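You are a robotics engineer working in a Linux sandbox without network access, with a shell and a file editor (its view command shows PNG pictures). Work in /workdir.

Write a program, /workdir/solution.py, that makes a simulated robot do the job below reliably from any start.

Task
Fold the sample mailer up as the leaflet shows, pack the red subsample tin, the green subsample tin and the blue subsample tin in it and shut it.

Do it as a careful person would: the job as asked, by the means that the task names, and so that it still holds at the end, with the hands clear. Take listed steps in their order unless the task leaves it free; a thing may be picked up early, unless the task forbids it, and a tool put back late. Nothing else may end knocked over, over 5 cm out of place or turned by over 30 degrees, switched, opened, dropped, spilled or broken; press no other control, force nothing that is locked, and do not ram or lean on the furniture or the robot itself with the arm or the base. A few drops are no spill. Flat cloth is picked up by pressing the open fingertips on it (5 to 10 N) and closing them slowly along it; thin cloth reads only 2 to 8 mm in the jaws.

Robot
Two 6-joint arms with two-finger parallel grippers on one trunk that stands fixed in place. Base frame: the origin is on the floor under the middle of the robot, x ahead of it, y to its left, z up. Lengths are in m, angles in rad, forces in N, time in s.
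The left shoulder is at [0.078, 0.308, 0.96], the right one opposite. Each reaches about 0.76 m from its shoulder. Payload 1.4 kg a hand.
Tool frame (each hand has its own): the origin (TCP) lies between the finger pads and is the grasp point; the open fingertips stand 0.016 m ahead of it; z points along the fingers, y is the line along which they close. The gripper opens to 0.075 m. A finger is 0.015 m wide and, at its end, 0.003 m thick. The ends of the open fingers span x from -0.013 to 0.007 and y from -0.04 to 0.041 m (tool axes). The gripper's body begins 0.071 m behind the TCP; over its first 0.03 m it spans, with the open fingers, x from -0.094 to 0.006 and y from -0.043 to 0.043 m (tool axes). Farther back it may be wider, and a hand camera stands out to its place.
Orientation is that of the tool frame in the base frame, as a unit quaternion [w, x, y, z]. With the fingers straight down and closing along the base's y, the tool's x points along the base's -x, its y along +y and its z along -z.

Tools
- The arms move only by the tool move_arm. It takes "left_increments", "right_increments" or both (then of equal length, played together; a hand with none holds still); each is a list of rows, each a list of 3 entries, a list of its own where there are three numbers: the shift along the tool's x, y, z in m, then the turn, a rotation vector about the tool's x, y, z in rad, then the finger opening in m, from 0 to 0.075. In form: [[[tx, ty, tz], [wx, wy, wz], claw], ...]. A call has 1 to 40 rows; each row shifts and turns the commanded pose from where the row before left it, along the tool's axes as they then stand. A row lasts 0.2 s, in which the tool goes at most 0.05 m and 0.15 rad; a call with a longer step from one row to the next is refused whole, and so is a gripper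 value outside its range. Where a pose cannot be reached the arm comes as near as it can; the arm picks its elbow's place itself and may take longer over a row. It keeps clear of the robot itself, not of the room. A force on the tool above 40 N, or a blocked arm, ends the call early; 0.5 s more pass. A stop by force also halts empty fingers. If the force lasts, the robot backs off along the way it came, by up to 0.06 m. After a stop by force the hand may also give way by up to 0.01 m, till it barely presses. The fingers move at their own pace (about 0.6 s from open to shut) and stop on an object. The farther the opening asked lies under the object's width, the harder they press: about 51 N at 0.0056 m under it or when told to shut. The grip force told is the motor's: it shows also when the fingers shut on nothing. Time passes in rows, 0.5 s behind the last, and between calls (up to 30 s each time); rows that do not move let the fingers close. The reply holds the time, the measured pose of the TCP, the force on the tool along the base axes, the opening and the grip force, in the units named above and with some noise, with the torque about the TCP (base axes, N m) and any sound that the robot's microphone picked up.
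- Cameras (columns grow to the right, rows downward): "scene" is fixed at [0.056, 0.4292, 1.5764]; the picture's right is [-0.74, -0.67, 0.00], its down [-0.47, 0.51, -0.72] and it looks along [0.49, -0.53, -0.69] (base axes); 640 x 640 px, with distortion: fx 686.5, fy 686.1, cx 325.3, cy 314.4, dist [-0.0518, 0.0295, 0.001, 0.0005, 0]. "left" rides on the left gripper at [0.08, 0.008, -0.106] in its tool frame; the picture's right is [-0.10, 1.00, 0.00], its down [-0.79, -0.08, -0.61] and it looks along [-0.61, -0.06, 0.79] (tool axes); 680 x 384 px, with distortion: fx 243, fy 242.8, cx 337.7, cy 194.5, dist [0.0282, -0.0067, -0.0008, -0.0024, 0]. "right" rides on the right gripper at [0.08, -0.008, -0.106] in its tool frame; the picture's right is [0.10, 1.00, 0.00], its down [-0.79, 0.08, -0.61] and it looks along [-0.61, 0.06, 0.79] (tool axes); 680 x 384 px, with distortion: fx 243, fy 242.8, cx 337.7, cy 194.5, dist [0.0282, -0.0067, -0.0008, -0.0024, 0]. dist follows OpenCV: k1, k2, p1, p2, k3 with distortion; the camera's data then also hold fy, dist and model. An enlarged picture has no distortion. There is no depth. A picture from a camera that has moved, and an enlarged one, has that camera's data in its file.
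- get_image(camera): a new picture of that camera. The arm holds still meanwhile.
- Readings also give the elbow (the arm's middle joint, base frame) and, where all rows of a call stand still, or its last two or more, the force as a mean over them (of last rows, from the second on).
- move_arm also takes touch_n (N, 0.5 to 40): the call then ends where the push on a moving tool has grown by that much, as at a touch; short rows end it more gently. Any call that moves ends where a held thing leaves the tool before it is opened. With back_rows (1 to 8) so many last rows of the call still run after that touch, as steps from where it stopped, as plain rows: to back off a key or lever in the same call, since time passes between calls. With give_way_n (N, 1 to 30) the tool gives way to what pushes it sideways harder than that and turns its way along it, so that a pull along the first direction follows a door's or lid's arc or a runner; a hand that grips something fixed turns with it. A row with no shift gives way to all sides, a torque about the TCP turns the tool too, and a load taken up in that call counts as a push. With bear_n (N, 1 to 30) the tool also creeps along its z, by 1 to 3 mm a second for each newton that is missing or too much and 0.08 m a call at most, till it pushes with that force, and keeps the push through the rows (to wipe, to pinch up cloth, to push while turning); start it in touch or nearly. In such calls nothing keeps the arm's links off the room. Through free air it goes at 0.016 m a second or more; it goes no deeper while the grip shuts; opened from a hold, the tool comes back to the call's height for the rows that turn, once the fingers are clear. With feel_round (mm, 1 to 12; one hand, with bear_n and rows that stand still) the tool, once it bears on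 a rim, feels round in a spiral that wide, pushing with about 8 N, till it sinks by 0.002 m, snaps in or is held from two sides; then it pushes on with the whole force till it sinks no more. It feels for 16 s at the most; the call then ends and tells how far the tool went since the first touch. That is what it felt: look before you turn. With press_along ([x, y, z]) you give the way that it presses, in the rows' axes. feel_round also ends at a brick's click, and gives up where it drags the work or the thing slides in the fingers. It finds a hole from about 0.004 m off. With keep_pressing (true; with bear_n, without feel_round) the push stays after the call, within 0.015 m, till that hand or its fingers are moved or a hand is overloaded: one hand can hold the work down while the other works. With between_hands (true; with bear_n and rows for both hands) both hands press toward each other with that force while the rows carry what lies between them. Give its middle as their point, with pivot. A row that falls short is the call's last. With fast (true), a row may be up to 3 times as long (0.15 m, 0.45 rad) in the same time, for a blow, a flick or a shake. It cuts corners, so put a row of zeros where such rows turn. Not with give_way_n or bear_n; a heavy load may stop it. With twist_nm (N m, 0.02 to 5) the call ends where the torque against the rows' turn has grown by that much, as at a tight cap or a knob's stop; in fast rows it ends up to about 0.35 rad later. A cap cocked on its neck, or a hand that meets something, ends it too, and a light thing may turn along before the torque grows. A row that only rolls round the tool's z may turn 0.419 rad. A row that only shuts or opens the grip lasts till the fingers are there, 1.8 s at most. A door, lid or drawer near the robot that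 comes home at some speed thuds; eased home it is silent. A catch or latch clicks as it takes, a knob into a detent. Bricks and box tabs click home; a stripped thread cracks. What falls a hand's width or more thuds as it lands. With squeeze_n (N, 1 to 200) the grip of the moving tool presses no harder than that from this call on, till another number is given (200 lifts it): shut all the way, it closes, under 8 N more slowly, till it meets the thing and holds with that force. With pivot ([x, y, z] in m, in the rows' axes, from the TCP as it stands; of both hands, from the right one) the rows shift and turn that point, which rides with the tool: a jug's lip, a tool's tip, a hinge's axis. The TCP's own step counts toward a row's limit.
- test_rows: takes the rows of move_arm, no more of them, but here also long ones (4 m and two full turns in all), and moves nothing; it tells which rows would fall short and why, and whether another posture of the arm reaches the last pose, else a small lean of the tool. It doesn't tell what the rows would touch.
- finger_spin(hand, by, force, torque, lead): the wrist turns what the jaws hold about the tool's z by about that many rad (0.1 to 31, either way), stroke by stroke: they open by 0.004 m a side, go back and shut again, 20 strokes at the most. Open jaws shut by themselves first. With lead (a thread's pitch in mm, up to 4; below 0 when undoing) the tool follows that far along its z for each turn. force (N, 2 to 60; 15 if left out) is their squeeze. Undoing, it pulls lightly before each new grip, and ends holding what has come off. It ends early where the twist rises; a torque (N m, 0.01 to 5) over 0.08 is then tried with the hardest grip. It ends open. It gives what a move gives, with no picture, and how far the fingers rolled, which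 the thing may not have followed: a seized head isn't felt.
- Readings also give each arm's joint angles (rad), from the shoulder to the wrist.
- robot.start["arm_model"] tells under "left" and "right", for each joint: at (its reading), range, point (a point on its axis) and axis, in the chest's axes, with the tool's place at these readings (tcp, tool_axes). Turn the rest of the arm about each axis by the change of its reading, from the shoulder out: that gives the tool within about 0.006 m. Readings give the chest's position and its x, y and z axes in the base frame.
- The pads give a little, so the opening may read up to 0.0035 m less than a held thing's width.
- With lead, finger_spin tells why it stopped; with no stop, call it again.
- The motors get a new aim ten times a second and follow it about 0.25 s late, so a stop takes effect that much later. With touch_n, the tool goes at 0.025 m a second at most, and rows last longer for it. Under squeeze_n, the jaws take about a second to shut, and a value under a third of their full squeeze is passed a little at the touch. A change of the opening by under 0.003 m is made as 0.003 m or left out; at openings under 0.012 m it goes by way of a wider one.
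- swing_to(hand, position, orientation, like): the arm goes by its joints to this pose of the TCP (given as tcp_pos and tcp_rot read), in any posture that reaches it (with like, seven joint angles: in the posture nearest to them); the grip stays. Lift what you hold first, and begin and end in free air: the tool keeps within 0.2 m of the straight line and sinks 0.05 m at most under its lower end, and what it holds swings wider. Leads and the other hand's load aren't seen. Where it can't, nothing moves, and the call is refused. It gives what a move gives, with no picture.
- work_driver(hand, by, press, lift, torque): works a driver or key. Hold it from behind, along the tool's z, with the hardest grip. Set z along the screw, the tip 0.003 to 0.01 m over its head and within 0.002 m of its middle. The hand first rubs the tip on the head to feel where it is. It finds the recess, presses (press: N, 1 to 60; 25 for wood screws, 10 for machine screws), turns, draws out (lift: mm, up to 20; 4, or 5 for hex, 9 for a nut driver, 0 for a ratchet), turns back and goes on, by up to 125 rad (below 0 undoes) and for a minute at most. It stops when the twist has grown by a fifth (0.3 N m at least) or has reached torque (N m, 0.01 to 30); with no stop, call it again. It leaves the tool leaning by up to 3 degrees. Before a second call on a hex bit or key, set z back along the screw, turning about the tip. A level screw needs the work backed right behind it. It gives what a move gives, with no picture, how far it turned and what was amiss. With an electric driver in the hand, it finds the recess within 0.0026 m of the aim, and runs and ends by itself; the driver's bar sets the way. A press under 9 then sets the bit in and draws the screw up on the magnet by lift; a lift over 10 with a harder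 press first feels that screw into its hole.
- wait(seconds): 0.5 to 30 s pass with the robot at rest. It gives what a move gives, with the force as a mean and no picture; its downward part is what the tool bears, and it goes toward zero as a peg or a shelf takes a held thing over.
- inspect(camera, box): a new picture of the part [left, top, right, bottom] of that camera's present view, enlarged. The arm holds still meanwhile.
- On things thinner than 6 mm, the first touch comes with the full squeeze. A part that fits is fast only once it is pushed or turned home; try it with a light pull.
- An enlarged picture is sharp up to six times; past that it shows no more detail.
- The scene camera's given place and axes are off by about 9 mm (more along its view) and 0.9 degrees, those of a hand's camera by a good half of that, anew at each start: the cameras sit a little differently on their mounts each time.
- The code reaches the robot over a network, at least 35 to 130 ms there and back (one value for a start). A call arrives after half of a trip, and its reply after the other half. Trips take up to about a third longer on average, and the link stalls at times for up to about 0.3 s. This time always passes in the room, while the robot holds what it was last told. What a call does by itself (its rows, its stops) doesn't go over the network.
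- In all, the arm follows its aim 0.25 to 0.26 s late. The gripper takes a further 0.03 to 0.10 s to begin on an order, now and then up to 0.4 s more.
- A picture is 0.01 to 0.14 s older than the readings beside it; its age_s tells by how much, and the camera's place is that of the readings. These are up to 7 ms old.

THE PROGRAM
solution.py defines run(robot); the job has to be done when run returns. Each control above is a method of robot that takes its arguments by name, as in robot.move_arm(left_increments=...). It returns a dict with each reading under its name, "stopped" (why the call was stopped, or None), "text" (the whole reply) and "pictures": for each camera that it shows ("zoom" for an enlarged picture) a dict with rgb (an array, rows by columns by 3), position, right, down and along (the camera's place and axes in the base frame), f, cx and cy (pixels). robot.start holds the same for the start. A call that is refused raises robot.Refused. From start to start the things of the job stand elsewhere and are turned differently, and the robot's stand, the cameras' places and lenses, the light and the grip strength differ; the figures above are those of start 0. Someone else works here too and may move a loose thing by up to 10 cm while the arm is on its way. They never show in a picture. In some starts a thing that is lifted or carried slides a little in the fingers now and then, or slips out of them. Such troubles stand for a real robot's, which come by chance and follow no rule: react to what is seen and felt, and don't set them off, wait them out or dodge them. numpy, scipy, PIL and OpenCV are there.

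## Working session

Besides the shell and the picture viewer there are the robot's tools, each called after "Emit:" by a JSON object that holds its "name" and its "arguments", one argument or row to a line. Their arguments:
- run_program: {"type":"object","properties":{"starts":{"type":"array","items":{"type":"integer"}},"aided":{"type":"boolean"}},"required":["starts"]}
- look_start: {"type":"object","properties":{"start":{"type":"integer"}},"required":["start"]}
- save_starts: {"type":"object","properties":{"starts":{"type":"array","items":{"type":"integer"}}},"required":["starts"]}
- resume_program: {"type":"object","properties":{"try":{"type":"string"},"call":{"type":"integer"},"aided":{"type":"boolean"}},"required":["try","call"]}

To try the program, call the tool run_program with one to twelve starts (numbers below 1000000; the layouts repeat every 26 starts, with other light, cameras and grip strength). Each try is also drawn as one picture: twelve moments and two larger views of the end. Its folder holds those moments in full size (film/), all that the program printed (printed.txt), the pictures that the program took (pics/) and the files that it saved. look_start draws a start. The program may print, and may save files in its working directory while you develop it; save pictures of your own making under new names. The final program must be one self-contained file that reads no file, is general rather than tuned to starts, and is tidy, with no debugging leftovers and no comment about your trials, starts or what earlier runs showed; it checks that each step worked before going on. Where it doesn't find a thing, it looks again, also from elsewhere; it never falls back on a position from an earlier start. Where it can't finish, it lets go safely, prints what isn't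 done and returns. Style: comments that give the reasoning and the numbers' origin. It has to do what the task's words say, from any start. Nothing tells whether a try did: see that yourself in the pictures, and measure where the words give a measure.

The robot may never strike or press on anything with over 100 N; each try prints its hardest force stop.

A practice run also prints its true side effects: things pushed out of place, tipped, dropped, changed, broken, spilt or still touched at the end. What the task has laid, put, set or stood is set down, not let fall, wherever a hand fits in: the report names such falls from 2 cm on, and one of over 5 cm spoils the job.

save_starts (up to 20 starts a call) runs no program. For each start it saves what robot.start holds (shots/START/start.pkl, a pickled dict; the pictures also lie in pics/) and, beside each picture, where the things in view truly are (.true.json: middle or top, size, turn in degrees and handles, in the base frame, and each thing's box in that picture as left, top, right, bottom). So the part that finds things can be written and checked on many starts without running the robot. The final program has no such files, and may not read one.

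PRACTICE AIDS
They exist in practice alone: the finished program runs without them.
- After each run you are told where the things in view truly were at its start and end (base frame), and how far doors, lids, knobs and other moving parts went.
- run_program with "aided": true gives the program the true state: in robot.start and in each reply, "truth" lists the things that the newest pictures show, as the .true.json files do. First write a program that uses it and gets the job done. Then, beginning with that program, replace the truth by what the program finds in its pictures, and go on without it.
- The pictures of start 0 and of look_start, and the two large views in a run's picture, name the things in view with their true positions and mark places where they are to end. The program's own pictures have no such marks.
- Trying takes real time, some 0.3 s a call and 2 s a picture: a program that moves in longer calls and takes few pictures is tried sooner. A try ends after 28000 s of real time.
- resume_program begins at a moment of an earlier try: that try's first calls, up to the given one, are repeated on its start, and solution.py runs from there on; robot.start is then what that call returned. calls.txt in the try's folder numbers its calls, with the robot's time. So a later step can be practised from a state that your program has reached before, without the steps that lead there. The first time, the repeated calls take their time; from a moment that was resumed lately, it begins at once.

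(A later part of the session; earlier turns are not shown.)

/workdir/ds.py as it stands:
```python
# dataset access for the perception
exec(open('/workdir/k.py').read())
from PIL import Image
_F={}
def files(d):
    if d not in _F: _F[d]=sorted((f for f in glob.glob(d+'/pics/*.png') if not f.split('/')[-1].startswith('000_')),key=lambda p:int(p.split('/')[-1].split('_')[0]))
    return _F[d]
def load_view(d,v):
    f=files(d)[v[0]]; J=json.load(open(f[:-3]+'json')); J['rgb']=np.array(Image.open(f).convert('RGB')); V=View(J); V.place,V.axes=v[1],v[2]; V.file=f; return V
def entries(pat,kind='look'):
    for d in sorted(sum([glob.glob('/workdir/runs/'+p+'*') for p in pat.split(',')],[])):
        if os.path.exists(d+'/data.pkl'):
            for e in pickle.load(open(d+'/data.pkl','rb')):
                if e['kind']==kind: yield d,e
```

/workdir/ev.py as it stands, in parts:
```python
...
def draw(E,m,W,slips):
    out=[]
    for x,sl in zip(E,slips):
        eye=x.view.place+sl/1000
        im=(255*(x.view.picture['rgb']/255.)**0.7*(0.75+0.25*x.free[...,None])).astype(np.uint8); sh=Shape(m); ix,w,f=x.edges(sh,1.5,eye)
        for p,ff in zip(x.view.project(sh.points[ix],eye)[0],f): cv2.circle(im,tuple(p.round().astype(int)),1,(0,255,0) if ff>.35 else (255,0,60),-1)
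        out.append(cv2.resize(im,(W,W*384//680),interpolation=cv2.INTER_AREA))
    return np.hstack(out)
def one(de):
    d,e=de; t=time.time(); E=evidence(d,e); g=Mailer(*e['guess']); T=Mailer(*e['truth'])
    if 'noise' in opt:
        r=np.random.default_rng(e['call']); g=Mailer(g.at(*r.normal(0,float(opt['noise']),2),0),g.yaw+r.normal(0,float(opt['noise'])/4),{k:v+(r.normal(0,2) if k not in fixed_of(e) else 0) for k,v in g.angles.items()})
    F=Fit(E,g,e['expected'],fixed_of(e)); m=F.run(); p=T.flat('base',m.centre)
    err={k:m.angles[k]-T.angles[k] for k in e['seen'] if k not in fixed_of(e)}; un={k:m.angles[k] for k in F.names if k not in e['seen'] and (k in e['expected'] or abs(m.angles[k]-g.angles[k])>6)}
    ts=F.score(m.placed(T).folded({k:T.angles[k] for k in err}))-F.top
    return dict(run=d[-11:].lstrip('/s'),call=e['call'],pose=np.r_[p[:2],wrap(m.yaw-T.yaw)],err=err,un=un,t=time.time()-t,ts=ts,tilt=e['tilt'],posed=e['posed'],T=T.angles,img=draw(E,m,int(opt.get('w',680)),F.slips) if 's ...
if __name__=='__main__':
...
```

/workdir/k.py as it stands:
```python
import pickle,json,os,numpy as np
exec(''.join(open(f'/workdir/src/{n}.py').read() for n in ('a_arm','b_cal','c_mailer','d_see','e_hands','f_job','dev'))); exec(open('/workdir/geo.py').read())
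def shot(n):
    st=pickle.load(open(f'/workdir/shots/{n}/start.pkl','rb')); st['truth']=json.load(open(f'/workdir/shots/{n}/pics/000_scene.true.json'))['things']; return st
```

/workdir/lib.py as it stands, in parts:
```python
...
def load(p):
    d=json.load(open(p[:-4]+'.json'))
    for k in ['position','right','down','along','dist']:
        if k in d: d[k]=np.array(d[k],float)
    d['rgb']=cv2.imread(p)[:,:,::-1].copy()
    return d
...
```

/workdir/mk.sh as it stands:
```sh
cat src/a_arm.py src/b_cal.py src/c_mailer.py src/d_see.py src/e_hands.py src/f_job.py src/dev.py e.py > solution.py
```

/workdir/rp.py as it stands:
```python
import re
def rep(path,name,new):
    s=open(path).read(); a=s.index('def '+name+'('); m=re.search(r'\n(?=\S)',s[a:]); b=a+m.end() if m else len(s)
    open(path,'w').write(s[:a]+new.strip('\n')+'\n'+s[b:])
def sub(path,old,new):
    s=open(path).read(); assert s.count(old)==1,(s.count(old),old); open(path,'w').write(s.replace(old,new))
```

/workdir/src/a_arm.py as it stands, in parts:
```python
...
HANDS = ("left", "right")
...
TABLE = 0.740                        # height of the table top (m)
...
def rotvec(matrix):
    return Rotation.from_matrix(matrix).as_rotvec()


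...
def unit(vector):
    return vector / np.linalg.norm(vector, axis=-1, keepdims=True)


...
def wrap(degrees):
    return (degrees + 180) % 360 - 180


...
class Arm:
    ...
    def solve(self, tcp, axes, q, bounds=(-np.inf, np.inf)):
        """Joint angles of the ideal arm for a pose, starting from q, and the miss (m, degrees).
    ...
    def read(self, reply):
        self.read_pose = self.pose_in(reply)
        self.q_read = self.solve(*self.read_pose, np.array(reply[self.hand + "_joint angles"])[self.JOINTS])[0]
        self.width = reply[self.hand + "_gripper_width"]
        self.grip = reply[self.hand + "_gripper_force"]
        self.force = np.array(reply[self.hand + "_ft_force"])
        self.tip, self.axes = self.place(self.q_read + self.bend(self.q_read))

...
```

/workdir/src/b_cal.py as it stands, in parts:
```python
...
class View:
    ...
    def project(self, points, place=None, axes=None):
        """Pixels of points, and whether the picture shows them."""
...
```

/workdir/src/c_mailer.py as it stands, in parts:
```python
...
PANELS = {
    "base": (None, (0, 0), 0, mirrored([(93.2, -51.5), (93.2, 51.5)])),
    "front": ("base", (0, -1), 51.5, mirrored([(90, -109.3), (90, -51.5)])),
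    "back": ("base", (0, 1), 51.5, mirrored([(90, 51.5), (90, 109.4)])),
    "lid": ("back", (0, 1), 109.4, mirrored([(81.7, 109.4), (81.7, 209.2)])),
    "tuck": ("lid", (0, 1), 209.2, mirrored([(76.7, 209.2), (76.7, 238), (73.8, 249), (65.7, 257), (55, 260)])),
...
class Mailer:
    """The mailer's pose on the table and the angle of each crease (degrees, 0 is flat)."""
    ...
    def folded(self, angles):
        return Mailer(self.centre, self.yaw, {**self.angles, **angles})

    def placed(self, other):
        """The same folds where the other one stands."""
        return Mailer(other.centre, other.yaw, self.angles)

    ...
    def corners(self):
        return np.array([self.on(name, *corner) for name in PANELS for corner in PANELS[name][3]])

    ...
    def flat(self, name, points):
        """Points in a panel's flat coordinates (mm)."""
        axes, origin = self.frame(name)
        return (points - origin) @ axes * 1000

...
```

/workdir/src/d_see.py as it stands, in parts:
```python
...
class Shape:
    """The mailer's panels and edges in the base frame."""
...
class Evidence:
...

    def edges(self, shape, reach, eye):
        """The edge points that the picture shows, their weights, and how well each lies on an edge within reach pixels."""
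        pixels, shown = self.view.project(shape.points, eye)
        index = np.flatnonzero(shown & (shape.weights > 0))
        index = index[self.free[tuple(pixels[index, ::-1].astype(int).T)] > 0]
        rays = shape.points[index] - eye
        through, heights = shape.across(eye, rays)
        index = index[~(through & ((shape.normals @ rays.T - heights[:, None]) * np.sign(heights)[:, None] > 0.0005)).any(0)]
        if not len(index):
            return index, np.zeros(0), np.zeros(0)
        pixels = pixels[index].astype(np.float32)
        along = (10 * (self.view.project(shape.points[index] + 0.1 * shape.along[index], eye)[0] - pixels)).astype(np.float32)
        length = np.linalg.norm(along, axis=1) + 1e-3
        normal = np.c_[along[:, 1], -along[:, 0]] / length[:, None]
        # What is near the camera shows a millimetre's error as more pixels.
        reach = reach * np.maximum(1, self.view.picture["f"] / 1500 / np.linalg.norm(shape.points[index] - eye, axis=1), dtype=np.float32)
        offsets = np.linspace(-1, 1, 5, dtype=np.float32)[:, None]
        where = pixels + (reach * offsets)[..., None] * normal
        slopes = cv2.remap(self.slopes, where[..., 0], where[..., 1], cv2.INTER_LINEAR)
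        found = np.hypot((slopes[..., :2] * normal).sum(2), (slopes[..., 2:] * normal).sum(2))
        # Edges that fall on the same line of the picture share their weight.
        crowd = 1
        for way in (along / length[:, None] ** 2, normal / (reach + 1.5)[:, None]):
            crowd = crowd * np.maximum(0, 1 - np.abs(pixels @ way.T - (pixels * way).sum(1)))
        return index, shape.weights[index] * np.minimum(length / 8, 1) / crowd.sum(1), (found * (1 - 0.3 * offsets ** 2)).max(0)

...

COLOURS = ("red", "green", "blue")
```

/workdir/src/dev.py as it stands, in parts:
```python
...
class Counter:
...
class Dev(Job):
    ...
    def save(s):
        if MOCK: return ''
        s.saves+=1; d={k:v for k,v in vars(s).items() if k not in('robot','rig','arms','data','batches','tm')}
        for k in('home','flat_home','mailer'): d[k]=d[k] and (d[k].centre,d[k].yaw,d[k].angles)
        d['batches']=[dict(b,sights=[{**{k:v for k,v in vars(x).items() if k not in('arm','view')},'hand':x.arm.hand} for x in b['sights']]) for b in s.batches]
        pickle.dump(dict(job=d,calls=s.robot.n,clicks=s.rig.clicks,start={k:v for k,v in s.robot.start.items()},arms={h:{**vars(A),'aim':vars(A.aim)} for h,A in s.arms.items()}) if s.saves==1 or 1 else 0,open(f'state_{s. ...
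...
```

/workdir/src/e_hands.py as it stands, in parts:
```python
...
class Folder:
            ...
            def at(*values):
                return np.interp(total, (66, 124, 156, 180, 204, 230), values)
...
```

View /workdir/v/m.png

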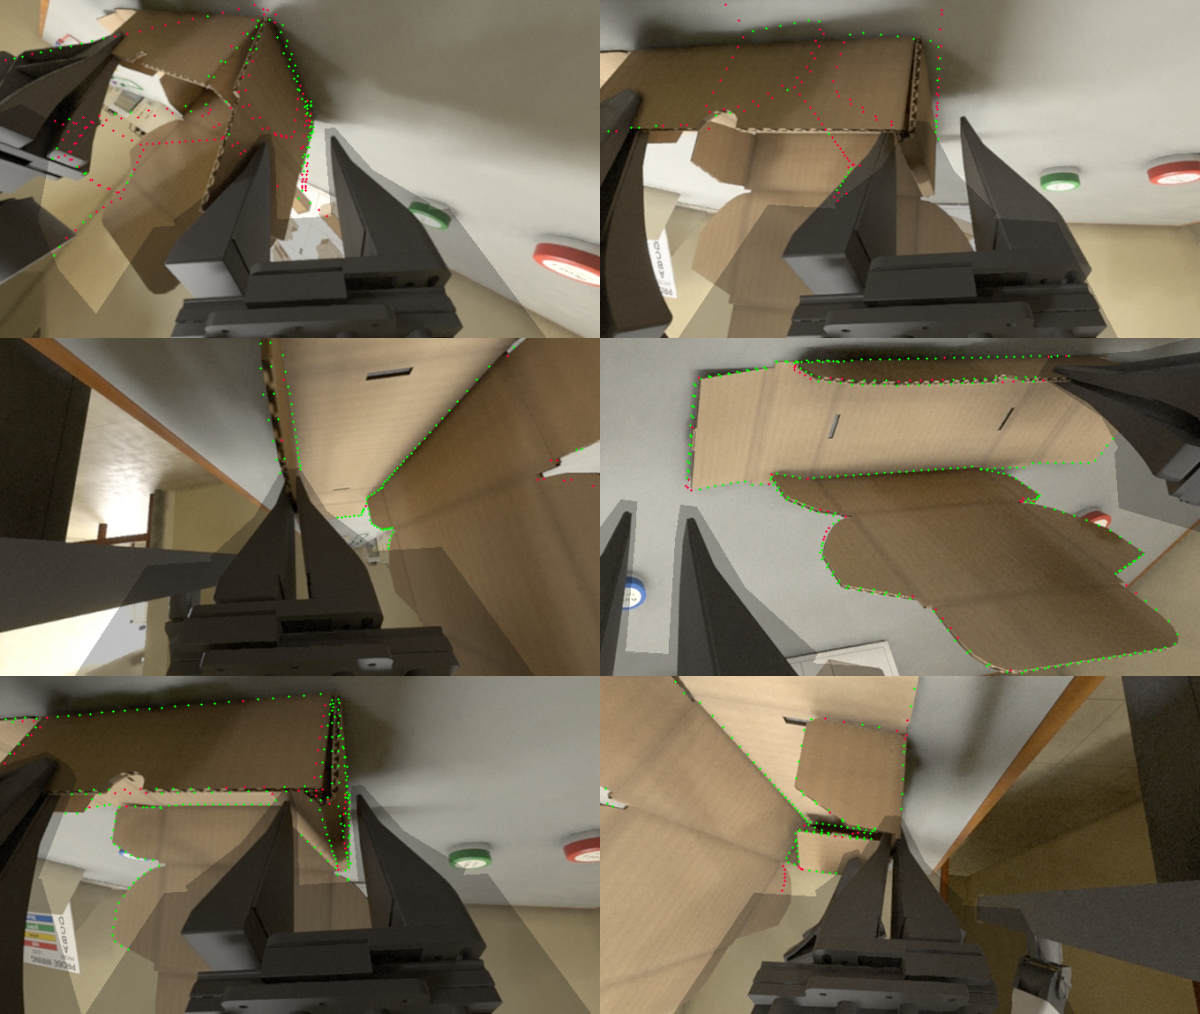

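```bash
cd /workdir && timeout 570 python3 ev.py 114_start15 all lim=9 | cut -c1-100; grep -n -A3 -B3 "^   250 " runs/114_start15*/log.txt
```

```text
114_start15 80 [-0.9  2.2 -0. ]   |  ts-100
114_start15 95 [3. 0. 0.]   |  ts-90
114_start15 110 [ 0.9  1.1 -0.2]   |  ts-56
114_start15 117 [ 2.  -0.1 -0.5]   |  ts-71
114_start15 133 [ 2.  -0.1 -0.1]   |  ts-36
114_start15 150 [ 3.1 -1.  -0.3]   |  ts-84
114_start15 157 [ 3.   0.  -0.2]   |  ts-63
114_start15 177 [-0.4  1.9 -0.1]   |  ts-65
114_start15 203 [-0.5 -0.2 -0.1]   | bw=83 rbe=-12 ts-18
114_start15 213 [ 2.2 -0.8 -0.3]   | rbe=-13 ts-90
114_start15 236 [ 0.3  0.1 -0.3]   | rbe=13 ts-27
114_start15 250 [ 9.   0.  -0.2]   | rbe=14 ts-125
114_start15 264 [ 3.  -0.  -0.2]   | rbe=28 ts-86
114_start15 279 [ 0.6  2.4 -0.3]   | fw=47 ts-98
114_start15 291 [-0.5  2.2 -0.4]   |  ts-95
114_start15 303 [ 0.1 -1.   0. ]   |  ts-17
114_start15 314 [-2.   0.1 -0. ]   |  ts-11
114_start15 328 [0.1 2.  0. ]   |  ts-66
114_start15 356 [0. 0. 0.]   | low=47 lwt=10 liw=10 ts-2
114_start15 364 [-2.6 -0.4  0.2]   | llw=17 ts-103
114_start15 395 [ 1.2  1.7 -0.1]  lwt60+16 liw75-16 llw22-22 |  ts-42
114_start15 415 [ 1.7  0.2 -0.2]  liw73-17 | low=50 lwt=54 ts-57
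114_start15 418 [ 2.5 -0.   0. ]   | low=58 ts-25
23 pose [ 1.2  0.4 -0.2] [2.3 1.1 0.2] time 3.9
fw-0.5±1 bw+0.1±2 l-0.0±2 tf-0.1±2 rfe+0.0±2 rbe+0.5±1 row+0.2±1 rwt-0.5±1 riw-0.5±1 rlw+0.0±2 lfe+0
24-   213 M-11,4,2 fw=88 bw=83 l=-0
25-   236 M-11,1,1 bw=88 rbe?
26-236 fold the right back ear in
27:   250 M-11,1,1  rbe?
28-250 fold the right front ear in
29-   264 M-11,1,1 rfe=85
30-264 fold the left back ear in
```

```bash
cd /workdir && cat src/a_arm.py
```

```text
import itertools
import math

import cv2
import numpy as np
from scipy.spatial.transform import Rotation

HANDS = ("left", "right")
OTHER = {"left": "right", "right": "left"}
TABLE = 0.740                        # height of the table top (m)
TIP = 0.016                          # the fingertips stand this far ahead of the TCP (m)
DOWN = np.diag([-1.0, 1.0, -1.0])    # fingers straight down, closing along the base's y
UP = np.array([0.0, 0.0, 1.0])


class Trouble(Exception):
    """A step cannot be done, or did not work."""


class OutOfReach(Trouble):
    """A pose lies beyond the arm's joints. Nothing has moved."""


def turn(vector):
    """Rotation matrix of a rotation vector (rad)."""
    return cv2.Rodrigues(np.asarray(vector, float))[0]


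def rot(axis, degrees):
    """Rotation matrix about 'x', 'y', 'z' or a unit vector."""
    axis = np.eye(3)["xyz".index(axis)] if isinstance(axis, str) else np.asarray(axis, float)
    return turn(axis * math.radians(degrees))


def rotvec(matrix):
    return Rotation.from_matrix(matrix).as_rotvec()


def skew(vector):
    """The matrix that takes the cross product with this vector from the left."""
    x, y, z = vector
    return np.array([[0, -z, y], [z, 0, -x], [-y, x, 0]])


def unit(vector):
    return vector / np.linalg.norm(vector, axis=-1, keepdims=True)


def sin(degrees):
    return math.sin(math.radians(degrees))


def cos(degrees):
    return math.cos(math.radians(degrees))


def wrap(degrees):
    return (degrees + 180) % 360 - 180


# ---------------------------------------------------------------- the arms

# Measured on this type of arm, per joint from the shoulder out.
PLAY = np.array([7.3, 24.0, 18.9, 21.0, 17.0, 16.0]) * 1e-3     # friction leaves a joint this far short (rad)
SAG = np.array([-0.9, 4.4, 0.9, 2.5, -1.3, -2.2]) * 1e-3        # its steady offset from the command (rad)
GAIN = np.array([80.0, 80.0, 80.0, 10.0, 10.0, 10.0])           # motor stiffness (N m / rad)
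FLEX = np.radians([0.06, 0.051, 0.073, 0.41, 0.44, 0.4])        # give behind the encoder (rad / N m)
BACKLASH = np.radians([-0.157, -0.112, -0.029, -0.038, -0.093, -0.046])

# What differs anew each time, with its spread: six joint zeros, the camera's
# shift and turn on its mount, and the shift and turn of the arm's foot.
CAL_SPREAD = np.r_[0.02, 0.02, 0.02, 0.07, 0.03, 0.04, [0.008] * 3, [0.008] * 3,
                   0.015, 0.006, 0.006, 0.006, 0.015, 0.002]


class Aim:
    """Where a hand is to be: the point between its fingertips, its axes, its
    opening, and the force that it is to put on what it touches."""

    def __init__(self, tip, axes, opening, push=(0, 0, 0)):
        self.tip, self.axes, self.opening = np.array(tip, float), axes, opening
        self.push = np.array(push, float)

    def but(self, **changes):
        return Aim(**{**vars(self), **changes})

    def shifted(self, by):
        return self.but(tip=self.tip + by)

    def drawn_back(self, distance):
        return self.shifted(-distance * self.axes[:, 2])

    def toward(self, other, share):
        return Aim(self.tip + share * (other.tip - self.tip),
                   self.axes @ turn(share * rotvec(self.axes.T @ other.axes)),
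                   self.opening + share * (other.opening - self.opening),
                   self.push + share * (other.push - self.push))


class Arm:
    """One arm: its kinematics as read, and the corrections that give its true pose."""

    JOINTS = [0, 1, 3, 4, 5, 6]     # the third entry of the readings is a fixed dummy

    def __init__(self, start, hand):
        self.hand = hand
        self.side = 1 if hand == "right" else -1
        model = start["arm_model"][hand]
        chest, origin = np.array(start["chest axes"], float).T, np.array(start["chest position"])
        self.zero = np.array(model["at"])[self.JOINTS]
        self.low, self.high = np.array(model["range"])[self.JOINTS].T
        self.points = np.array(model["point"])[self.JOINTS] @ chest.T + origin
        self.joint_axes = unit(np.array(model["axis"])[self.JOINTS] @ chest.T)
        self.tcp0 = chest @ model["tcp"] + origin
        self.axes0 = Rotation.from_matrix(chest @ np.array(model["tool_axes"]).T).as_matrix()
        self.foot = self.points[0]
        self.cal = np.zeros(18)
        self.lead = np.zeros(6)     # side of its play on which each joint lies, -1 to 1
        self.load = np.zeros(6)     # joint torques that the intended push takes
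        self.extra = np.zeros(6)    # further torques, learnt from how far the hand lags
        self.read(start)
        self.rest_here(self.width)

    def chain(self, q):
        """TCP, tool axes, Jacobian and joint points of the ideal arm."""
        R, shift = np.eye(3), np.zeros(3)
        axes, points = np.empty((6, 3)), np.empty((6, 3))
        for i in range(6):
            axes[i], points[i] = R @ self.joint_axes[i], R @ self.points[i] + shift
            R = R @ turn(self.joint_axes[i] * (q[i] - self.zero[i]))
            shift = points[i] - R @ self.points[i]
        tcp = R @ self.tcp0 + shift
        return tcp, R @ self.axes0, np.vstack([np.cross(axes, tcp - points).T, axes.T]), points

    def solve(self, tcp, axes, q, bounds=(-np.inf, np.inf)):
        """Joint angles of the ideal arm for a pose, starting from q, and the miss (m, degrees).

        Where a joint is at its bound, the fingertips keep their place and the hand leans.
        """
        q, (low, high) = np.clip(q, *bounds), bounds
        for _ in range(40):
            at, now, jacobian, _ = self.chain(q)
            error = np.r_[tcp - at + TIP * (axes - now)[:, 2], 0.02 * rotvec(axes @ now.T)]
            jacobian = np.r_[jacobian[:3] - skew(TIP * now[:, 2]) @ jacobian[3:], 0.02 * jacobian[3:]]
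            for _ in range(3):
                step = np.linalg.solve(jacobian.T @ jacobian + 1e-6 * np.eye(6), jacobian.T @ error)
                stuck = (q <= low) & (step < 0) | (q >= high) & (step > 0)
                if not stuck.any():
                    break
                jacobian[:, stuck] = 0
            if np.abs(step).max() < 3e-5:
                break
            q = np.clip(q + step * min(1, 0.3 / np.abs(step).max()), low, high)
        return q, np.linalg.norm(error[:3]), math.degrees(np.linalg.norm(error[3:]) / 0.02)

    def bend(self, q):
        """True minus read joint angles: zeros, backlash, and flex under weight and push."""
        tcp, axes, jacobian, points = self.chain(q)
        centres = np.array([points[1], points[1:3].mean(0), points[2:4].mean(0), points[4], points[5],
                            tcp + axes @ [-0.035, 0, -0.09]])
        mass = np.array([0, 1.2, 1.0, 0.4, 0.4, 0.7])       # rough link masses (kg)
        moment = np.cumsum((mass[:, None] * centres)[::-1], 0)[::-1] - np.cumsum(mass[::-1])[::-1, None] * points
        weight = (np.cross(moment, -9.81 * UP) * jacobian[3:].T).sum(1)
        return self.cal[:6] + BACKLASH * self.lead + FLEX * (weight - self.load)

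    def place(self, q_true):
        """True fingertip point and tool axes for true joint angles."""
        tcp, axes, _, _ = self.chain(q_true)
        tilt = turn(self.cal[15:])
        return tilt @ (tcp + TIP * axes[:, 2] - self.foot) + self.foot + self.cal[12:15], tilt @ axes

    def posture(self, aim, q, margin=0.04, lean=12):
        """Read joint angles that truly bring the hand to an aim, if need be leaning by so many degrees."""
        back = turn(-self.cal[15:])
        axes = back @ aim.axes
        tcp = back @ (aim.tip - self.foot - self.cal[12:15]) + self.foot - TIP * axes[:, 2]
        low, high = self.low + margin, self.high - margin
        low[2] = 0.41 + margin      # near a straight elbow the motors read their own friction as a force stop
        high[3] -= 0.045            # and there the arm model's 6 mm of error make this much at the wrist
        bend = self.bend(q)
        q, miss, self.leant = self.solve(tcp, axes, q + bend, (low + bend, high + bend))
        if miss > 0.0015 or self.leant > lean:
            raise OutOfReach(f"the {self.hand} hand cannot reach {np.round(aim.tip, 3)}")
        return q - self.bend(q)

    def reaches(self, aims, margin=0.06):
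        q = self.q
        try:
            for aim in aims:
                q = self.posture(aim, q, margin, lean=0.5)
        except OutOfReach:
            return False
        return True

    def leaning_back(self, point, lean):
        """Tool axes over a point, the camera toward the shoulder and the hand leaning that way."""
        return rot("z", math.degrees(math.atan2(*(point - self.foot)[1::-1]))) @ rot("y", -lean) @ DOWN

    def pose_in(self, reply):
        w, x, y, z = reply[self.hand + "_tcp_rot"]
        return np.array(reply[self.hand + "_tcp_pos"]), Rotation.from_quat([x, y, z, w]).as_matrix()

    def read(self, reply):
        self.read_pose = self.pose_in(reply)
        self.q_read = self.solve(*self.read_pose, np.array(reply[self.hand + "_joint angles"])[self.JOINTS])[0]
        self.width = reply[self.hand + "_gripper_width"]
        self.grip = reply[self.hand + "_gripper_force"]
        self.force = np.array(reply[self.hand + "_ft_force"])
        self.tip, self.axes = self.place(self.q_read + self.bend(self.q_read))

    def rest_here(self, opening):
        """Take the present pose as command and aim, as the robot does after a stop."""
        self.command, self.q = self.read_pose, self.q_read.copy()
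        self.aim = Aim(self.tip, self.axes, opening)

    def command_for(self, aim):
        """The pose to command so that the soft joints come to rest at the aim.

        Each joint is led by its play in the direction in which it moves, and
        by the deflection that the wanted push takes.
        """
        q = self.posture(aim, self.q)
        _, axes, jacobian, points = self.chain(q)
        self.lead = np.clip(self.lead + (q - self.q) * 8 / PLAY, -1, 1)
        self.load = jacobian.T @ np.r_[aim.push, np.cross(TIP * axes[:, 2], aim.push)] + self.extra
        self.load *= min(1, 0.135 / max(np.abs(self.load / GAIN).max(), 1e-9))     # more lag reads as a blocked arm
        self.q, self.aim = q, aim
        self.play = PLAY.copy()     # the shoulder's friction grows with the reach
        self.play[1] += 0.058 * (np.linalg.norm((points[5] - points[1])[:2]) - 0.35)
        return self.chain(q + self.lead * self.play - SAG + self.load / GAIN)[:2]

    def effort(self, torques):
        """The force at the fingertips that joint torques stand for (N)."""
        return np.linalg.lstsq(self.chain(self.q)[2].T, torques, rcond=1e-3)[0][:3]

    def learn(self, most):
        """Lean on harder by what the hand lags, up to a force of most newtons."""
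        self.extra = self.extra + 0.8 * GAIN * (self.q - self.q_read)
        self.extra *= min(1, most / max(np.linalg.norm(self.effort(self.extra)), 1e-6))

    def nudge(self):
        """A command that takes the joints that stuck short of the aim the rest of the way."""
        error = self.q - self.q_read
        way = np.sign(error)
        centre = self.q - SAG + self.load / GAIN
        now = self.solve(*self.command, self.q)[0]
        held = way * (now - centre + error)
        new = np.where(np.abs(error) > np.r_[1, 1, 1, 3, 3, 5] * 1e-3,
                       centre + way * np.maximum(0.9 * self.play, held), now)
        self.lead = np.clip((new - centre) / self.play, -1, 1)
        return self.chain(new)[:2]


class Rig:
    """Moves both arms through aims given in true coordinates."""

    def __init__(self, robot):
        self.robot = robot
        self.arms = {hand: Arm(robot.start, hand) for hand in HANDS}
        self.clicks = 0

    def send(self, poses, **options):
        """Play commanded poses (per hand a list of TCP, axes, opening). Returns why it stopped, or None."""
        rows, ends = {hand: [] for hand in poses}, {hand: [] for hand in poses}
        now = {hand: self.arms[hand].command for hand in poses}
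        for step in zip(*poses.values()):
            step = dict(zip(poses, step))
            spin = {hand: rotvec(now[hand][1].T @ step[hand][1]) for hand in poses}
            parts = max(math.ceil(max(np.linalg.norm(step[hand][0] - now[hand][0]) / 0.049,
                                      np.linalg.norm(spin[hand]) / 0.148, 1)) for hand in poses)
            for hand, (tcp, _, opening) in step.items():
                shift = (tcp - now[hand][0]) / parts
                for _ in range(parts):
                    at, axes = now[hand]
                    rows[hand].append([(axes.T @ shift).tolist(), (spin[hand] / parts).tolist(),
                                       float(np.clip(opening, 0, 0.075))])
                    now[hand] = at + shift, axes @ turn(spin[hand] / parts)
                    ends[hand].append(now[hand])
        for first in range(0, len(next(iter(rows.values()))), 40):
            reply = self.robot.move_arm(**{hand + "_increments": rows[hand][first:first + 40] for hand in rows},
                                        **options)
            for hand in rows:
                self.arms[hand].command = ends[hand][first:first + 40][-1]
            for arm in self.arms.values():
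                arm.read(reply)
            self.clicks += str(reply.get("heard")).count("click")
            if any("out of reach" in key for key in reply):
                for arm in self.arms.values():
                    arm.rest_here(arm.aim.opening)
                raise Trouble("an arm fell short of its way")
            if reply["stopped"]:
                # Any stop makes both arms let up, so the one that only held on has to bear down again.
                holding = {hand: arm.aim for hand, arm in self.arms.items() if hand not in rows and arm.aim.push.any()}
                for arm in self.arms.values():
                    arm.rest_here(arm.aim.opening)
                if "left the tool" not in reply["stopped"]:
                    raise Trouble(reply["stopped"])
                if holding:
                    self.move(holding)
                return reply["stopped"]
        return None

    def move(self, paths, step=0.03, swing=0.12, hold=0, leaning=False, **options):
        """Go through each hand's aims in straight lines, the hands in step."""
        paths = {hand: path if isinstance(path, list) else [path] for hand, path in paths.items()}
        before = {hand: dict(vars(self.arms[hand])) for hand in paths}
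        poses, length = {hand: [] for hand in paths}, max(map(len, paths.values()))
        try:
            for i in range(length):
                legs = {hand: (self.arms[hand].aim, path[min(i, len(path) - 1)]) for hand, path in paths.items()}
                count = max(math.ceil(max(np.linalg.norm(b.tip - a.tip) / step,
                                          np.linalg.norm(rotvec(a.axes.T @ b.axes)) / swing,
                                          np.linalg.norm(b.push - a.push) / 2.5, 1) - 1e-6) for a, b in legs.values())
                marks = list(range(1, count + 1))
                if i == length - 1 and any(np.linalg.norm(b.tip - a.tip) > 0.013 * count for a, b in legs.values()):
                    marks[-1:] = count - 0.4, count - 0.1, count    # stopped abruptly, the arm overshoots and sticks there
                for hand, (a, b) in legs.items():
                    for k in marks:
                        aim = a.toward(b, k / count)
                        if not leaning:
                            self.arms[hand].extra = before[hand]["extra"] * (1 - k / count) * (i == 0)
                        poses[hand].append(self.arms[hand].command_for(aim) + (aim.opening,))
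        except OutOfReach:
            for hand in paths:
                vars(self.arms[hand]).update(before[hand])
            raise
        return self.send({hand: path + path[-1:] * hold for hand, path in poses.items()}, **options)

    def follow(self, hand, path, most=6.0, within=0.006, **options):
        """Keep a hand to a path against an uncertain load: sideways it gives 8 mm for each newton."""
        arm = self.arms[hand]
        for aim in path:
            for _ in range(3):
                stop = self.move({hand: aim}, leaning=True, **options)
                if stop:
                    return stop
                miss = np.linalg.norm(arm.tip - aim.tip)
                arm.learn(most)
                if miss < within:
                    break
        return None

    def crank(self, hand, path, first, last, lead=10.0, most=4.0, **options):
        """Swing a flap along path(angle), never aiming more than lead degrees ahead of the hand.

        A soft arm that aims far ahead cuts the corner and slips off the flap.
        Returns the angle that the hand has got to.
        """
        arm = self.arms[hand]
        angles = np.arange(first, last + lead, 2.0)
        tips = np.array([path(angle).tip for angle in angles])
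        now, stalled = first, 0
        while now < last - 3 and stalled < 5:
            if self.move({hand: path(min(now + lead, last))}, step=0.008, leaning=True, **options):
                break
            arm.learn(most)
            reached = angles[np.linalg.norm(tips - arm.tip, axis=1).argmin()]
            now, stalled = max(now, reached), 0 if reached > now else stalled + 1
        return now

    def travel(self, goals, hold=0):
        """Go to far aims through free air, joint by joint, which never runs into a joint's end."""
        paths = {}
        ends = {hand: self.arms[hand].posture(goal, self.arms[hand].q) for hand, goal in goals.items()}
        count = max(math.ceil(np.abs((ends[hand] - self.arms[hand].q) / [0.1, 0.1, 0.12, 0.13, 0.12, 0.12]).max())
                    for hand in goals)
        for hand, goal in goals.items():
            arm = self.arms[hand]
            between = [arm.q + (ends[hand] - arm.q) * k / count for k in range(1, count)]
            paths[hand] = [Aim(*arm.place(q + arm.bend(q)), goal.opening) for q in between] + [goal]
        return self.move(paths, step=0.1, swing=0.3, hold=hold)

    def jaws(self, hand, opening, rows=3, **options):
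        """Work the fingers and leave the arm's command as it is."""
        arm = self.arms[hand]
        arm.aim = arm.aim.but(opening=opening)
        return self.send({hand: [arm.command + (opening,)] * rows}, **options)

    def settle(self, *hands):
        """Take up what friction has left of the way to the aim, to about a millimetre."""
        for _ in range(2):
            arms = [self.arms[hand] for hand in hands]
            poses = {arm.hand: [arm.nudge() + (arm.aim.opening,)] for arm in arms
                     if np.linalg.norm(arm.tip - arm.aim.tip) > 0.001}
            if poses:
                self.send(poses)
```

```bash
cd /workdir && cat > /tmp/t.py <<'EOF'
exec(open('/workdir/ds.py').read())
for run in ('114_start15','114_start14'):
    D=list(entries(run)); M=np.array([[np.r_[1000*e['hands'][h][1].T@(e['views'][i][1]-e['hands'][h][0]),np.degrees(rotvec(e['hands'][h][1].T@e['views'][i][2]))] for i,h in enumerate(HANDS)] for d,e in D])
    M-=np.median(M,0)
    print(run,' '.join(f"{e['call']}:{np.linalg.norm(m[0,:3]):.1f},{np.linalg.norm(m[1,:3]):.1f}" for (d,e),m in zip(D,M)))
    print([json.load(open(load_view(d,v).file[:-3]+'json')).get('age_s') for d,e in D[9:14] for v in e['views'][:2]])
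d,e=D[3]; print(json.load(open(load_view(d,e['views'][0]).file[:-3]+'json')).keys())
EOF
python3 /tmp/t.py; sed -n '247,251p' runs/114_start15*/calls.txt | cut -c1-250
```

```text
114_start15 80:0.5,0.5 95:0.2,0.3 110:0.5,0.3 117:1.3,0.1 133:1.3,0.6 150:1.9,0.4 157:1.3,0.3 177:1.5,1.5 203:0.6,0.7 213:1.5,0.2 236:1.4,0.4 250:1.3,0.2 264:1.2,0.3 279:0.8,0.1 291:0.4,0.4 303:0.5,0.5 314:0.3,0.5 328:0.4,0.8 356:0.5,0.4 364:0.7,0.3 395:0.7,0.6 415:0.2,0.5 418:2.7,0.6
[0.079, 0.08, 0.091, 0.102, 0.107, 0.094, 0.076, 0.11, 0.079, 0.11]
114_start14 48:2.2,1.0 90:0.6,0.4 105:0.6,0.0 120:0.5,0.5 127:1.5,0.1 141:1.2,0.3 160:1.0,0.3 167:1.6,0.3 189:1.4,1.2 215:0.8,0.5 227:1.5,0.2 244:1.5,0.5 255:1.9,0.6 269:1.7,0.5 284:0.6,0.3 296:0.6,0.9 312:0.6,0.6 323:0.5,0.7 337:0.8,0.8 366:0.5,0.7 374:1.1,0.7 393:0.4,0.5 412:0.1,0.7 427:0.5,0.7 438:1.3,0.1 466:1.4,0.4 497:1.6,0.4 514:1.7,0.3 523:1.6,0.1 535:0.9,0.2 552:0.3,0.3 568:0.6,0.3 583:0.5,0.2 599:0.4,0.4 612:1.3,0.4
[0.038, 0.022, 0.033, 0.05, 0.027, 0.054, 0.043, 0.038, 0.049, 0.034]
dict_keys(['position', 'right', 'down', 'along', 'f', 'cx', 'cy', 'age_s'])
247 431.4 s inspect
248 431.6 s inspect
249 431.7 s inspect
250 431.8 s inspect
251 434.9 s move_arm
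```

```bash
cd /workdir && cat > /tmp/p.py <<'EOF'
exec(open('/workdir/rp.py').read())
f='src/d_see.py'
s=open(f).read()
a=s.index("    def edges(self, shape, reach, eye):"); b=s.index("COLOURS =")
s=s[:a]+'''    def edges(self, shape, eye, offsets):
        """The edge points that the picture shows, with their normals in it and their weights; and
        for offsets along the normals, how many pixels those are and how clear an edge runs there."""
        pixels, shown = self.view.project(shape.points, eye)
        index = np.flatnonzero(shown & (shape.weights > 0))
        index = index[self.free[tuple(pixels[index, ::-1].astype(int).T)] > 0]
        rays = shape.points[index] - eye
        through, heights = shape.across(eye, rays)
        index = index[~(through & ((shape.normals @ rays.T - heights[:, None]) * np.sign(heights)[:, None] > 0.0005)).any(0)]
        points, pixels = shape.points[index], pixels[index].astype(np.float32)
        along = (10 * (self.view.project(points + 0.1 * shape.along[index], eye)[0] - pixels)).astype(np.float32)
        length = np.linalg.norm(along, axis=1) + 1e-3
        normal = np.c_[along[:, 1], -along[:, 0]] / length[:, None]
        # What is near the camera shows a millimetre's error as more pixels.
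        shifts = np.outer(offsets, np.maximum(1, self.view.picture["f"] / 1500 / np.linalg.norm(points - eye, axis=1))).astype(np.float32)
        where = pixels + shifts[..., None] * normal
        slopes = cv2.remap(self.slopes, where[..., 0], where[..., 1], cv2.INTER_LINEAR) if len(index) else where[..., [0] * 4]
        clear = np.hypot((slopes[..., :2] * normal).sum(2), (slopes[..., 2:] * normal).sum(2))
        # Edges that fall on the same line of the picture share their weight.
        crowd = 1
        for way in (along / length[:, None] ** 2, normal / (shifts[-1] + 1.5)[:, None]):
            crowd = crowd * np.maximum(0, 1 - np.abs(pixels @ way.T - (pixels * way).sum(1)))
        weights = shape.weights[index] * np.minimum(length / 8, 1) / crowd.sum(1)
        return index, normal, weights, shifts, clear * (1 - 0.3 * (offsets / offsets[-1])[:, None] ** 2)

    def score(self, shape, eye, reach):
        _, _, weights, _, clear = self.edges(shape, eye, np.linspace(-reach, reach, 5))
        return 0.15 * self.card @ shape.across(eye, self.rays)[0].any(0) + 2.2 * weights @ (clear.max(0) - 0.35)


# Turning a panel while the next one out keeps its bearing.
COUPLES = [("back", "lid"), ("lid", "tuck")] + [(f"{hand} {a}", f"{hand} {b}") for hand in HANDS
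                                               for a, b in (("outer", "top"), ("outer", "inner"), ("top", "inner"))]


class Fit:
    """The search for the pose and angles that explain the pictures best.

    It works on x, the departure from a guess: u and v (mm), yaw and the creases
    (degrees), and how far each camera truly lies from where it is reckoned (mm).
    """

    def __init__(self, evidence, guess, expected, fixed):
        self.evidence, self.guess = evidence, guess
        self.names = [name for name in PANELS if name != "base" and name not in fixed]
        self.worked = [name for name in self.names if name in expected]
        # A crease that was left alone has seldom moved by more than a few degrees.
        self.spread = np.r_[15, 15, 6, [12 if name in expected else 4 for name in self.names], [1.5] * 3 * len(evidence)]
        self.weight = np.r_[2, 2, 2, [1.5 if name in expected else 3 for name in self.names], [4] * 3 * len(evidence)]
        self.unit = dict(zip(["u", "v", "yaw", *self.names], np.eye(len(self.spread))))
        self.x, self.reach, self.top = 0 * self.spread, None, None

    def mailer(self, x):
        angles = {name: self.guess.angles[name] + change for name, change in zip(self.names, x[3:])}
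        return Mailer(self.guess.at(x[0], x[1], 0), self.guess.yaw + x[2], {**self.guess.angles, **angles})

    def eyes(self, x):
        return [evidence.view.place + slip / 1000 for evidence, slip in zip(self.evidence, x[len(self.unit):].reshape(-1, 3))]

    def score(self, x):
        shape = Shape(self.mailer(x))
        return (sum(evidence.score(shape, eye, self.reach) for evidence, eye in zip(self.evidence, self.eyes(x)))
                - self.weight @ np.log1p((x / self.spread) ** 2) - 3000 * max(0, TABLE - 0.001 - shape.corners[..., 2].min()))

    def within(self, reach):
        """Go on with edges counting within so many pixels."""
        self.reach = reach
        self.top = self.score(self.x)

    def consider(self, xs):
        scores = [self.score(x) for x in xs]
        better = max(scores) > self.top
        if better:
            self.top, self.x = max(scores), xs[int(np.argmax(scores))]
        return better

    def climb(self, *sizes):
        """Shift and turn the whole mailer in steps of so many mm, for as long as that helps."""
        for size in sizes:
            steps = size * np.array([self.unit["u"], self.unit["v"], self.unit["yaw"] / 2])
            while self.consider(self.x + np.r_[steps, -steps]):
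                pass

    def scan(self, names, span):
        """Try each of these creases over a span of degrees. Returns whether one has moved far."""
        before = self.x
        for change in [self.unit[name] for name in names] + [self.unit[a] - self.unit[b] for a, b in COUPLES if {a, b} <= set(names)]:
            self.consider(self.x + np.outer(np.arange(-span, span + 1, 4), change))
        return np.abs(self.x - before).max() > 6

    def drawn(self, x, reach):
        """One least-squares step that draws the edge points to the clearest edges near them."""
        shape = Shape(self.mailer(x))
        motion = np.array([Shape(self.mailer(x + 0.1 * unit)).points - shape.points for unit in self.unit.values()]) * 10
        stiffness = self.weight / (self.spread ** 2 + x ** 2)
        normal, right_side = np.diag(stiffness), -stiffness * x
        for number, (evidence, eye) in enumerate(zip(self.evidence, self.eyes(x))):
            index, across, weights, shifts, clear = evidence.edges(shape, eye, np.linspace(-reach, reach, 13))
            points = shape.points[index] + np.r_[np.zeros((1, 3)), np.eye(3) * 1e-4][:, None]
            pixels = evidence.view.project(points, eye)[0]
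            gain = ((pixels[1:] - pixels[0]) * across).sum(2) * 1e4      # pixels along the normal per m
            slopes = np.zeros((len(x), len(index)))
            slopes[:len(motion)] = np.einsum("knj,jn->kn", motion[:, index], gain)
            slopes[len(motion) + 3 * number:][:3] = -gain / 1000
            weights = weights * np.maximum(clear.max(0) - 0.3, 0) / shifts[-1] ** 2 * 3
            normal += slopes * weights @ slopes.T
            right_side += slopes @ (weights * shifts[clear.argmax(0), np.arange(len(index))])
        return x + np.linalg.solve(normal, right_side)

    def refine(self, *reaches):
        steps = [self.x]
        for reach in reaches:
            steps.append(self.drawn(steps[-1], reach))
        self.consider(steps[2:])

    def run(self):
        self.within(5)
        self.scan(self.worked, 60)
        self.climb(12, 6)
        self.scan(self.worked, 60)
        self.climb(6, 3)
        self.within(3)
        self.refine(8, 8, 6, 6, 4, 4)
        for _ in range(2):
            moved = self.scan(self.names, 48) | self.scan(self.worked, 88)
            self.refine(5, 4, 4, 3, 3)
            if not moved:
                break
        self.within(1.5)
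        self.refine(3, 3, 2, 2, 2)
        return self.mailer(self.x)


'''+s[b:]
open(f,'w').write(s)
sub('ev.py','for x,sl in zip(E,slips):\n        eye=x.view.place+sl/1000','for x,eye in zip(E,slips):')
sub('ev.py','ix,w,f=x.edges(sh,1.5,eye)','ix,_,w,_,f=x.edges(sh,eye,np.linspace(-1.5,1.5,5)); f=f.max(0)')
sub('ev.py',"F.slips)","F.eyes(F.x))")
sub('ev.py',"ts=F.score(m.placed(T).folded({k:T.angles[k] for k in err}))-F.top","x=F.x.copy(); x[:2]=g.flat('base',T.centre)[:2]; x[2]=wrap(T.yaw-g.yaw); x[len(F.unit):]=0\n    for k in err: x[3+F.names.index(k)]=T.angles[k]-g.angles[k]\n    top=F.top; F.x=x; F.within(1.5); F.refine(3,3,2,2); ts=F.top-top; F.x=x0")
sub('ev.py',"m=F.run();","m=F.run(); x0=F.x;")
EOF
python3 /tmp/p.py && timeout 570 python3 ev.py 114,111,108,106
```

```text
106_start15 272 [-1.6 -0.6  0.2]  rbe-20+98 |  ts1
111_start15 458 [-1.9  0.8 -0.2]  lwt74+9 liw67-9 lbe89-8 | bw=80 ts-42
111_start15 469 [0.2 0.9 0.1]  lwt69+8 liw111-42 | bw=86 ts-43
114_start14 393 [-0.1  1.6 -0.3]  lwt98-8 liw41+10 |  ts-15
114_start15 395 [ 1.3  0.5 -0.4]  lwt60+15 liw75-16 llw22-22 |  ts-16
114_start15 415 [-1.6  0.1 -0. ]  liw73-10 | low=51 lwt=48 ts-40
142 pose [ 0.7  0.1 -0.1] [1.3 0.9 0.2] time 3.3
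fw-0.3±1 bw+0.2±1 l+0.1±1 tf+0.6±1 rfe-0.1±1 rbe+0.0±1 row+0.1±1 rwt-0.1±1 riw-0.2±1 rlw-0.3±1 lfe+0.2±1 lbe+0.3±2 low+0.4±1 lwt+0.1±1 liw-0.1±2 llw+0.1±1
```

```bash
cd /workdir && timeout 570 python3 ev.py 106_start15 show=272 && sed -n '278,376p' src/e_hands.py
```

```text
106_start15 272 [-1.6 -0.6  0.2]  rbe-20+98 |  ts1
1 pose [-1.6 -0.6  0.2] [0. 0. 0.] time 2.0
fw+1.0±1 rfe-1.4±1 rbe+98.2±98 row-0.0±0 rwt-0.5±1 riw-0.5±1 rlw+0.0±0 lfe+0.3±0 low+0.2±0 lwt+0.0±0 liw+0.0±0
            self.rig.move({"right": [swing(angle, 0) for angle in (90, 70, 55)]}, step=0.015)
        out = swing(40, 0)
        self.rig.move({"right": [out, out.shifted(-0.015 * back), out.shifted(0.04 * UP - 0.015 * back)]}, step=0.015)
        self.look({"front": 50})

    def raise_back(self):
        """Swing the back wall over by the lid's right wing and press it flat, so that it rests upright."""
        mailer = self.press_down(-30, 0, -18, -7, 0.0, 20)
        across, back = mailer.axes[:, 0], mailer.axes[:, 1]
        angles = (30, 42, 54, 66, 78, 89, 110, 150)

        def by_wing(angle, opening=0.0, moment=0.17, down=None):
            # The wing is pinched 126 mm from the crease. Past upright the hand also keeps the mailer down.
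            sweep = np.interp(angle, angles, (-5, 3, 10, 20, 32, 35, 35, 35))
            wing = np.interp(angle, angles, (28, 26, 22, 15, 5, -3, -6, -22))
            bent = mailer.folded({"back": angle, "right wing": wing})
            push = (bent.normal("back") * moment / 0.126 if down is None else
                    -down * UP - back * (moment / 0.126 + down * cos(angle)) / sin(angle))
            axes = rot(across, angle - 90) @ rot(UP, -wing) @ mailer.hand(90, 90 - sweep)
            return Aim(bent.on("right wing", 94, 177.5), axes, opening, push)

        first = mailer.angles["back"]
        pinch = by_wing(first, 0.046, 0)
        round_it = pinch.shifted(-np.interp(first, (30, 70), (0.013, 0)) * mailer.normal("back"))
        self.rig.travel({"right": round_it.shifted(0.05 * across + 0.06 * UP)})
        self.rig.move({"right": round_it.shifted(0.05 * across)})
        self.rig.settle("right")
        self.rig.move({"right": round_it}, step=0.01)
        self.rig.move({"right": pinch.but(opening=0.02)})
        self.rig.move({"right": pinch.but(opening=0)}, squeeze_n=10, hold=4)
        self.rig.follow("right", [by_wing(angle) for angle in angles[1:6] if angle > first + 4], step=0.012, most=2)
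        self.rig.move({"right": by_wing(89)}, squeeze_n=200, hold=3, leaning=True)
        self.rig.move({"right": by_wing(89, down=10)}, leaning=True)
        self.lift_holder(*(Aim(mailer.at(*place), mailer.hand(-90, *lean), 0) for place, lean in (
            ((-40, -10, 70), (-18, -10)), ((-200, -40, 90), (-18, -5)), ((-215, 40, 110), (-15, 8)))), step=0.03)
        self.rig.move({"right": [by_wing(angle, 0, moment, down) for angle, down, moment in (
            (98, 10, 0.18), (108, 8, 0.19), (120, 6, 0.19), (140, 4.5, 0.24))]}, step=0.008, leaning=True)
        seen = self.look({"back": 135, "right wing": -15}, stay=HANDS)
        if seen.angles["back"] < 115:
            raise Trouble("the back wall did not come over")

        def on_wall(angle, force=0, gap=0):
            tip = seen.folded({"back": angle}).on("back", -45, 96.5, -1.4 - gap) + 0.003 * UP
            return Aim(tip, seen.hand(-90, -25, 3), 0, -force * (UP + back * np.interp(angle, (130, 150), (0.27, 0.05))))

        near = on_wall(134, gap=8)
        way_in = [near.shifted(0.04 * UP + 0.01 * back - 0.1 * across), near.shifted(0.02 * UP + 0.01 * back), near]
        self.rig.move({"left": way_in})
        self.rig.move({"left": [on_wall(136), on_wall(140, 7)]}, step=0.005)
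        for angle, force in ((150, 13), (157, 18), (163, 22)):
            self.rig.move({"left": on_wall(angle, force), "right": by_wing(150, 0, 0.08, 1.5)}, step=0.004)
        self.robot.wait(seconds=8)
        self.rig.move({"left": [on_wall(152, 6), on_wall(140, 4)],
                       "right": [by_wing(146, 0, 0.1, 2), by_wing(138, 0, 0.15, 3)]}, step=0.006)
        self.rig.move({"left": [on_wall(136), *way_in[::-1], Aim(seen.at(-240, 20, 110), seen.hand(-90, -20), 0)]}, step=0.02)
        self.rig.move({"right": [by_wing(angle, 0, moment, down) for angle, down, moment in (
            (134, 3, 0.16), (120, 5, 0.12), (105, 7, 0.06), (94, 7, 0), (94, 0, 0))]}, step=0.012)
        opened = by_wing(94, 0.04, 0)
        self.rig.move({"right": opened}, hold=2)
        out = opened.drawn_back(0.04)
        self.rig.move({"right": [out, out.shifted(0.06 * across - 0.03 * back)]})
        self.look({"back": 91, "right wing": 0, "left back ear": -20, "right back ear": -20})

    def poke_back(self, hand):
        """Nudge the back wall, which rests anywhere in a band of ten degrees, to just short of upright.

        Further out, its ear would stand in the inner wall's way; further in, the lid's wing would.
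        """
        side = self.arms[hand].side

        def behind(angle, force=0.0, gap=0):
            bent = mailer.folded({"back": angle})
            axes = rot(mailer.axes[:, 0], angle - 90) @ mailer.hand(side * 90, side * 58)
            return Aim(bent.on("lid", side * 72, 163.5, 18.6 - gap), axes, 0.04, force * bent.normal("back"))

        for goal in (85, 88, 91):
            mailer = self.hold_wall(OTHER[hand])
            near = behind(mailer.angles["back"], gap=15)
            self.rig.travel({hand: near.drawn_back(0.085)})
            self.rig.move({hand: near})
            self.rig.move({hand: behind(goal, 0.6)}, step=0.006)
            self.rig.move({hand: behind(80, gap=6)}, step=0.008)
            self.rig.move({hand: behind(80, gap=6).drawn_back(0.085)})
            if self.look({"back": 85}).angles["back"] >= 81:
                return

    # -- ears and sides

    def fold_ear(self, hand, wall):
        """Push an ear round with shut fingers and hold it there."""
        mailer, side = self.hold_wall(OTHER[hand]), self.arms[hand].side
        name, outward = f"{hand} {wall} ear", side * mailer.axes[:, 0]
        first, top = mailer.angles[name], 138
        # Rows: the ear's angle, the hand's spin, its lean outward and its lean to the back.
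        if wall == "front":
            table = (90, 75, 45, -10), (120, 90, 42, 0)
        elif first < 38:    # a back ear that points back has to be fetched from behind first
            table, top = ((-12, -30, 42, -14), (10, -30, 44, -28), (50, -30, 44, -30), (70, -30, 46, -36), (92, -30, 50, -34)), 94
        else:
```

View /workdir/v/m.png

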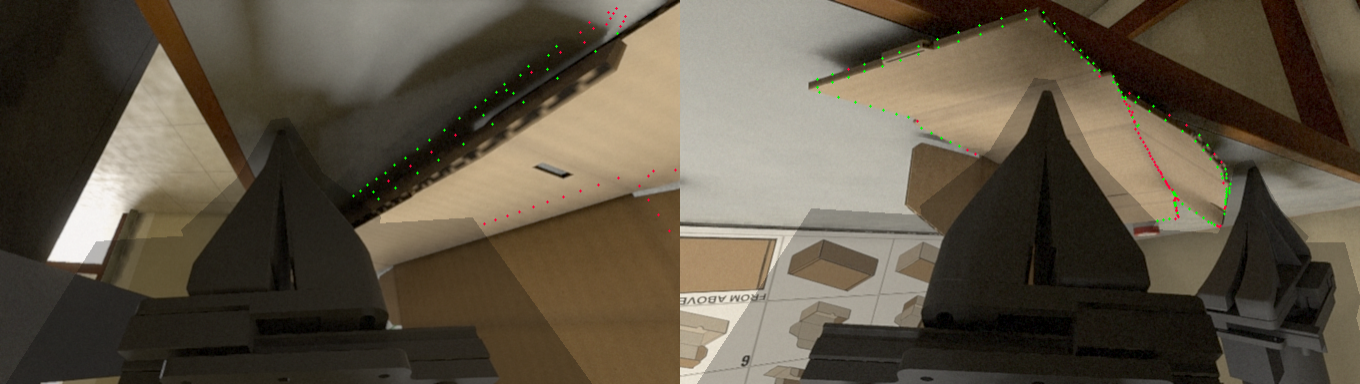

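```bash
cd /workdir && sed -i 's/self.scan(self.worked, 88)/self.scan(self.worked, 108)/' src/d_see.py && python3 - <<'EOF'
from PIL import Image
import numpy as np
ims=[np.array(Image.open(f'shots/{n}/pics/000_scene.png').convert('RGB').resize((440,440))) for n in (9,13,17,20,2,16)]
Image.fromarray(np.vstack([np.hstack(ims[:3]),np.hstack(ims[3:])])).save('v/m.png')
EOF
python3 - <<'EOF'
exec(open('/workdir/ds.py').read())
import collections
for k in ('blank','cal','tins','tin'): print(k,collections.Counter(d.split('/')[-1] for d,e in entries('1',k)))
EOF
```

```text
blank Counter({'101_start16': 1, '102_start0': 1, '102_start15': 1, '102_start16': 1, '105_start0': 1, '105_start15': 1, '105_start16': 1, '106_start0': 1, '106_start13': 1, '106_start15': 1, '108_start13': 1, '108_start14': 1, '108_start15': 1, '111_start15': 1, '114_start14': 1, '114_start15': 1})
cal Counter({'105_start0': 2, '105_start15': 2, '105_start16': 2, '106_start0': 2, '106_start13': 2, '106_start15': 2, '108_start13': 2, '108_start14': 2, '108_start15': 2, '111_start15': 2, '114_start14': 2, '114_start15': 2, '101_start16': 1, '102_start0': 1, '102_start15': 1, '102_start16': 1})
tins Counter({'101_start16': 1, '102_start0': 1, '102_start15': 1, '102_start16': 1, '105_start0': 1, '105_start15': 1, '105_start16': 1, '106_start0': 1, '106_start13': 1, '106_start15': 1, '108_start13': 1, '108_start14': 1, '108_start15': 1, '111_start15': 1, '114_start14': 1, '114_start15': 1})
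tin Counter({'114_start14': 7, '101_start16': 6, '102_start16': 6, '105_start16': 6, '106_start0': 6, '102_start0': 4, '105_start0': 4, '106_start13': 4, '108_start13': 4, '102_start15': 2, '105_start15': 2, '106_start15': 2, '108_start14': 2, '108_start15': 2, '111_start15': 2, '114_start15': 2})
```

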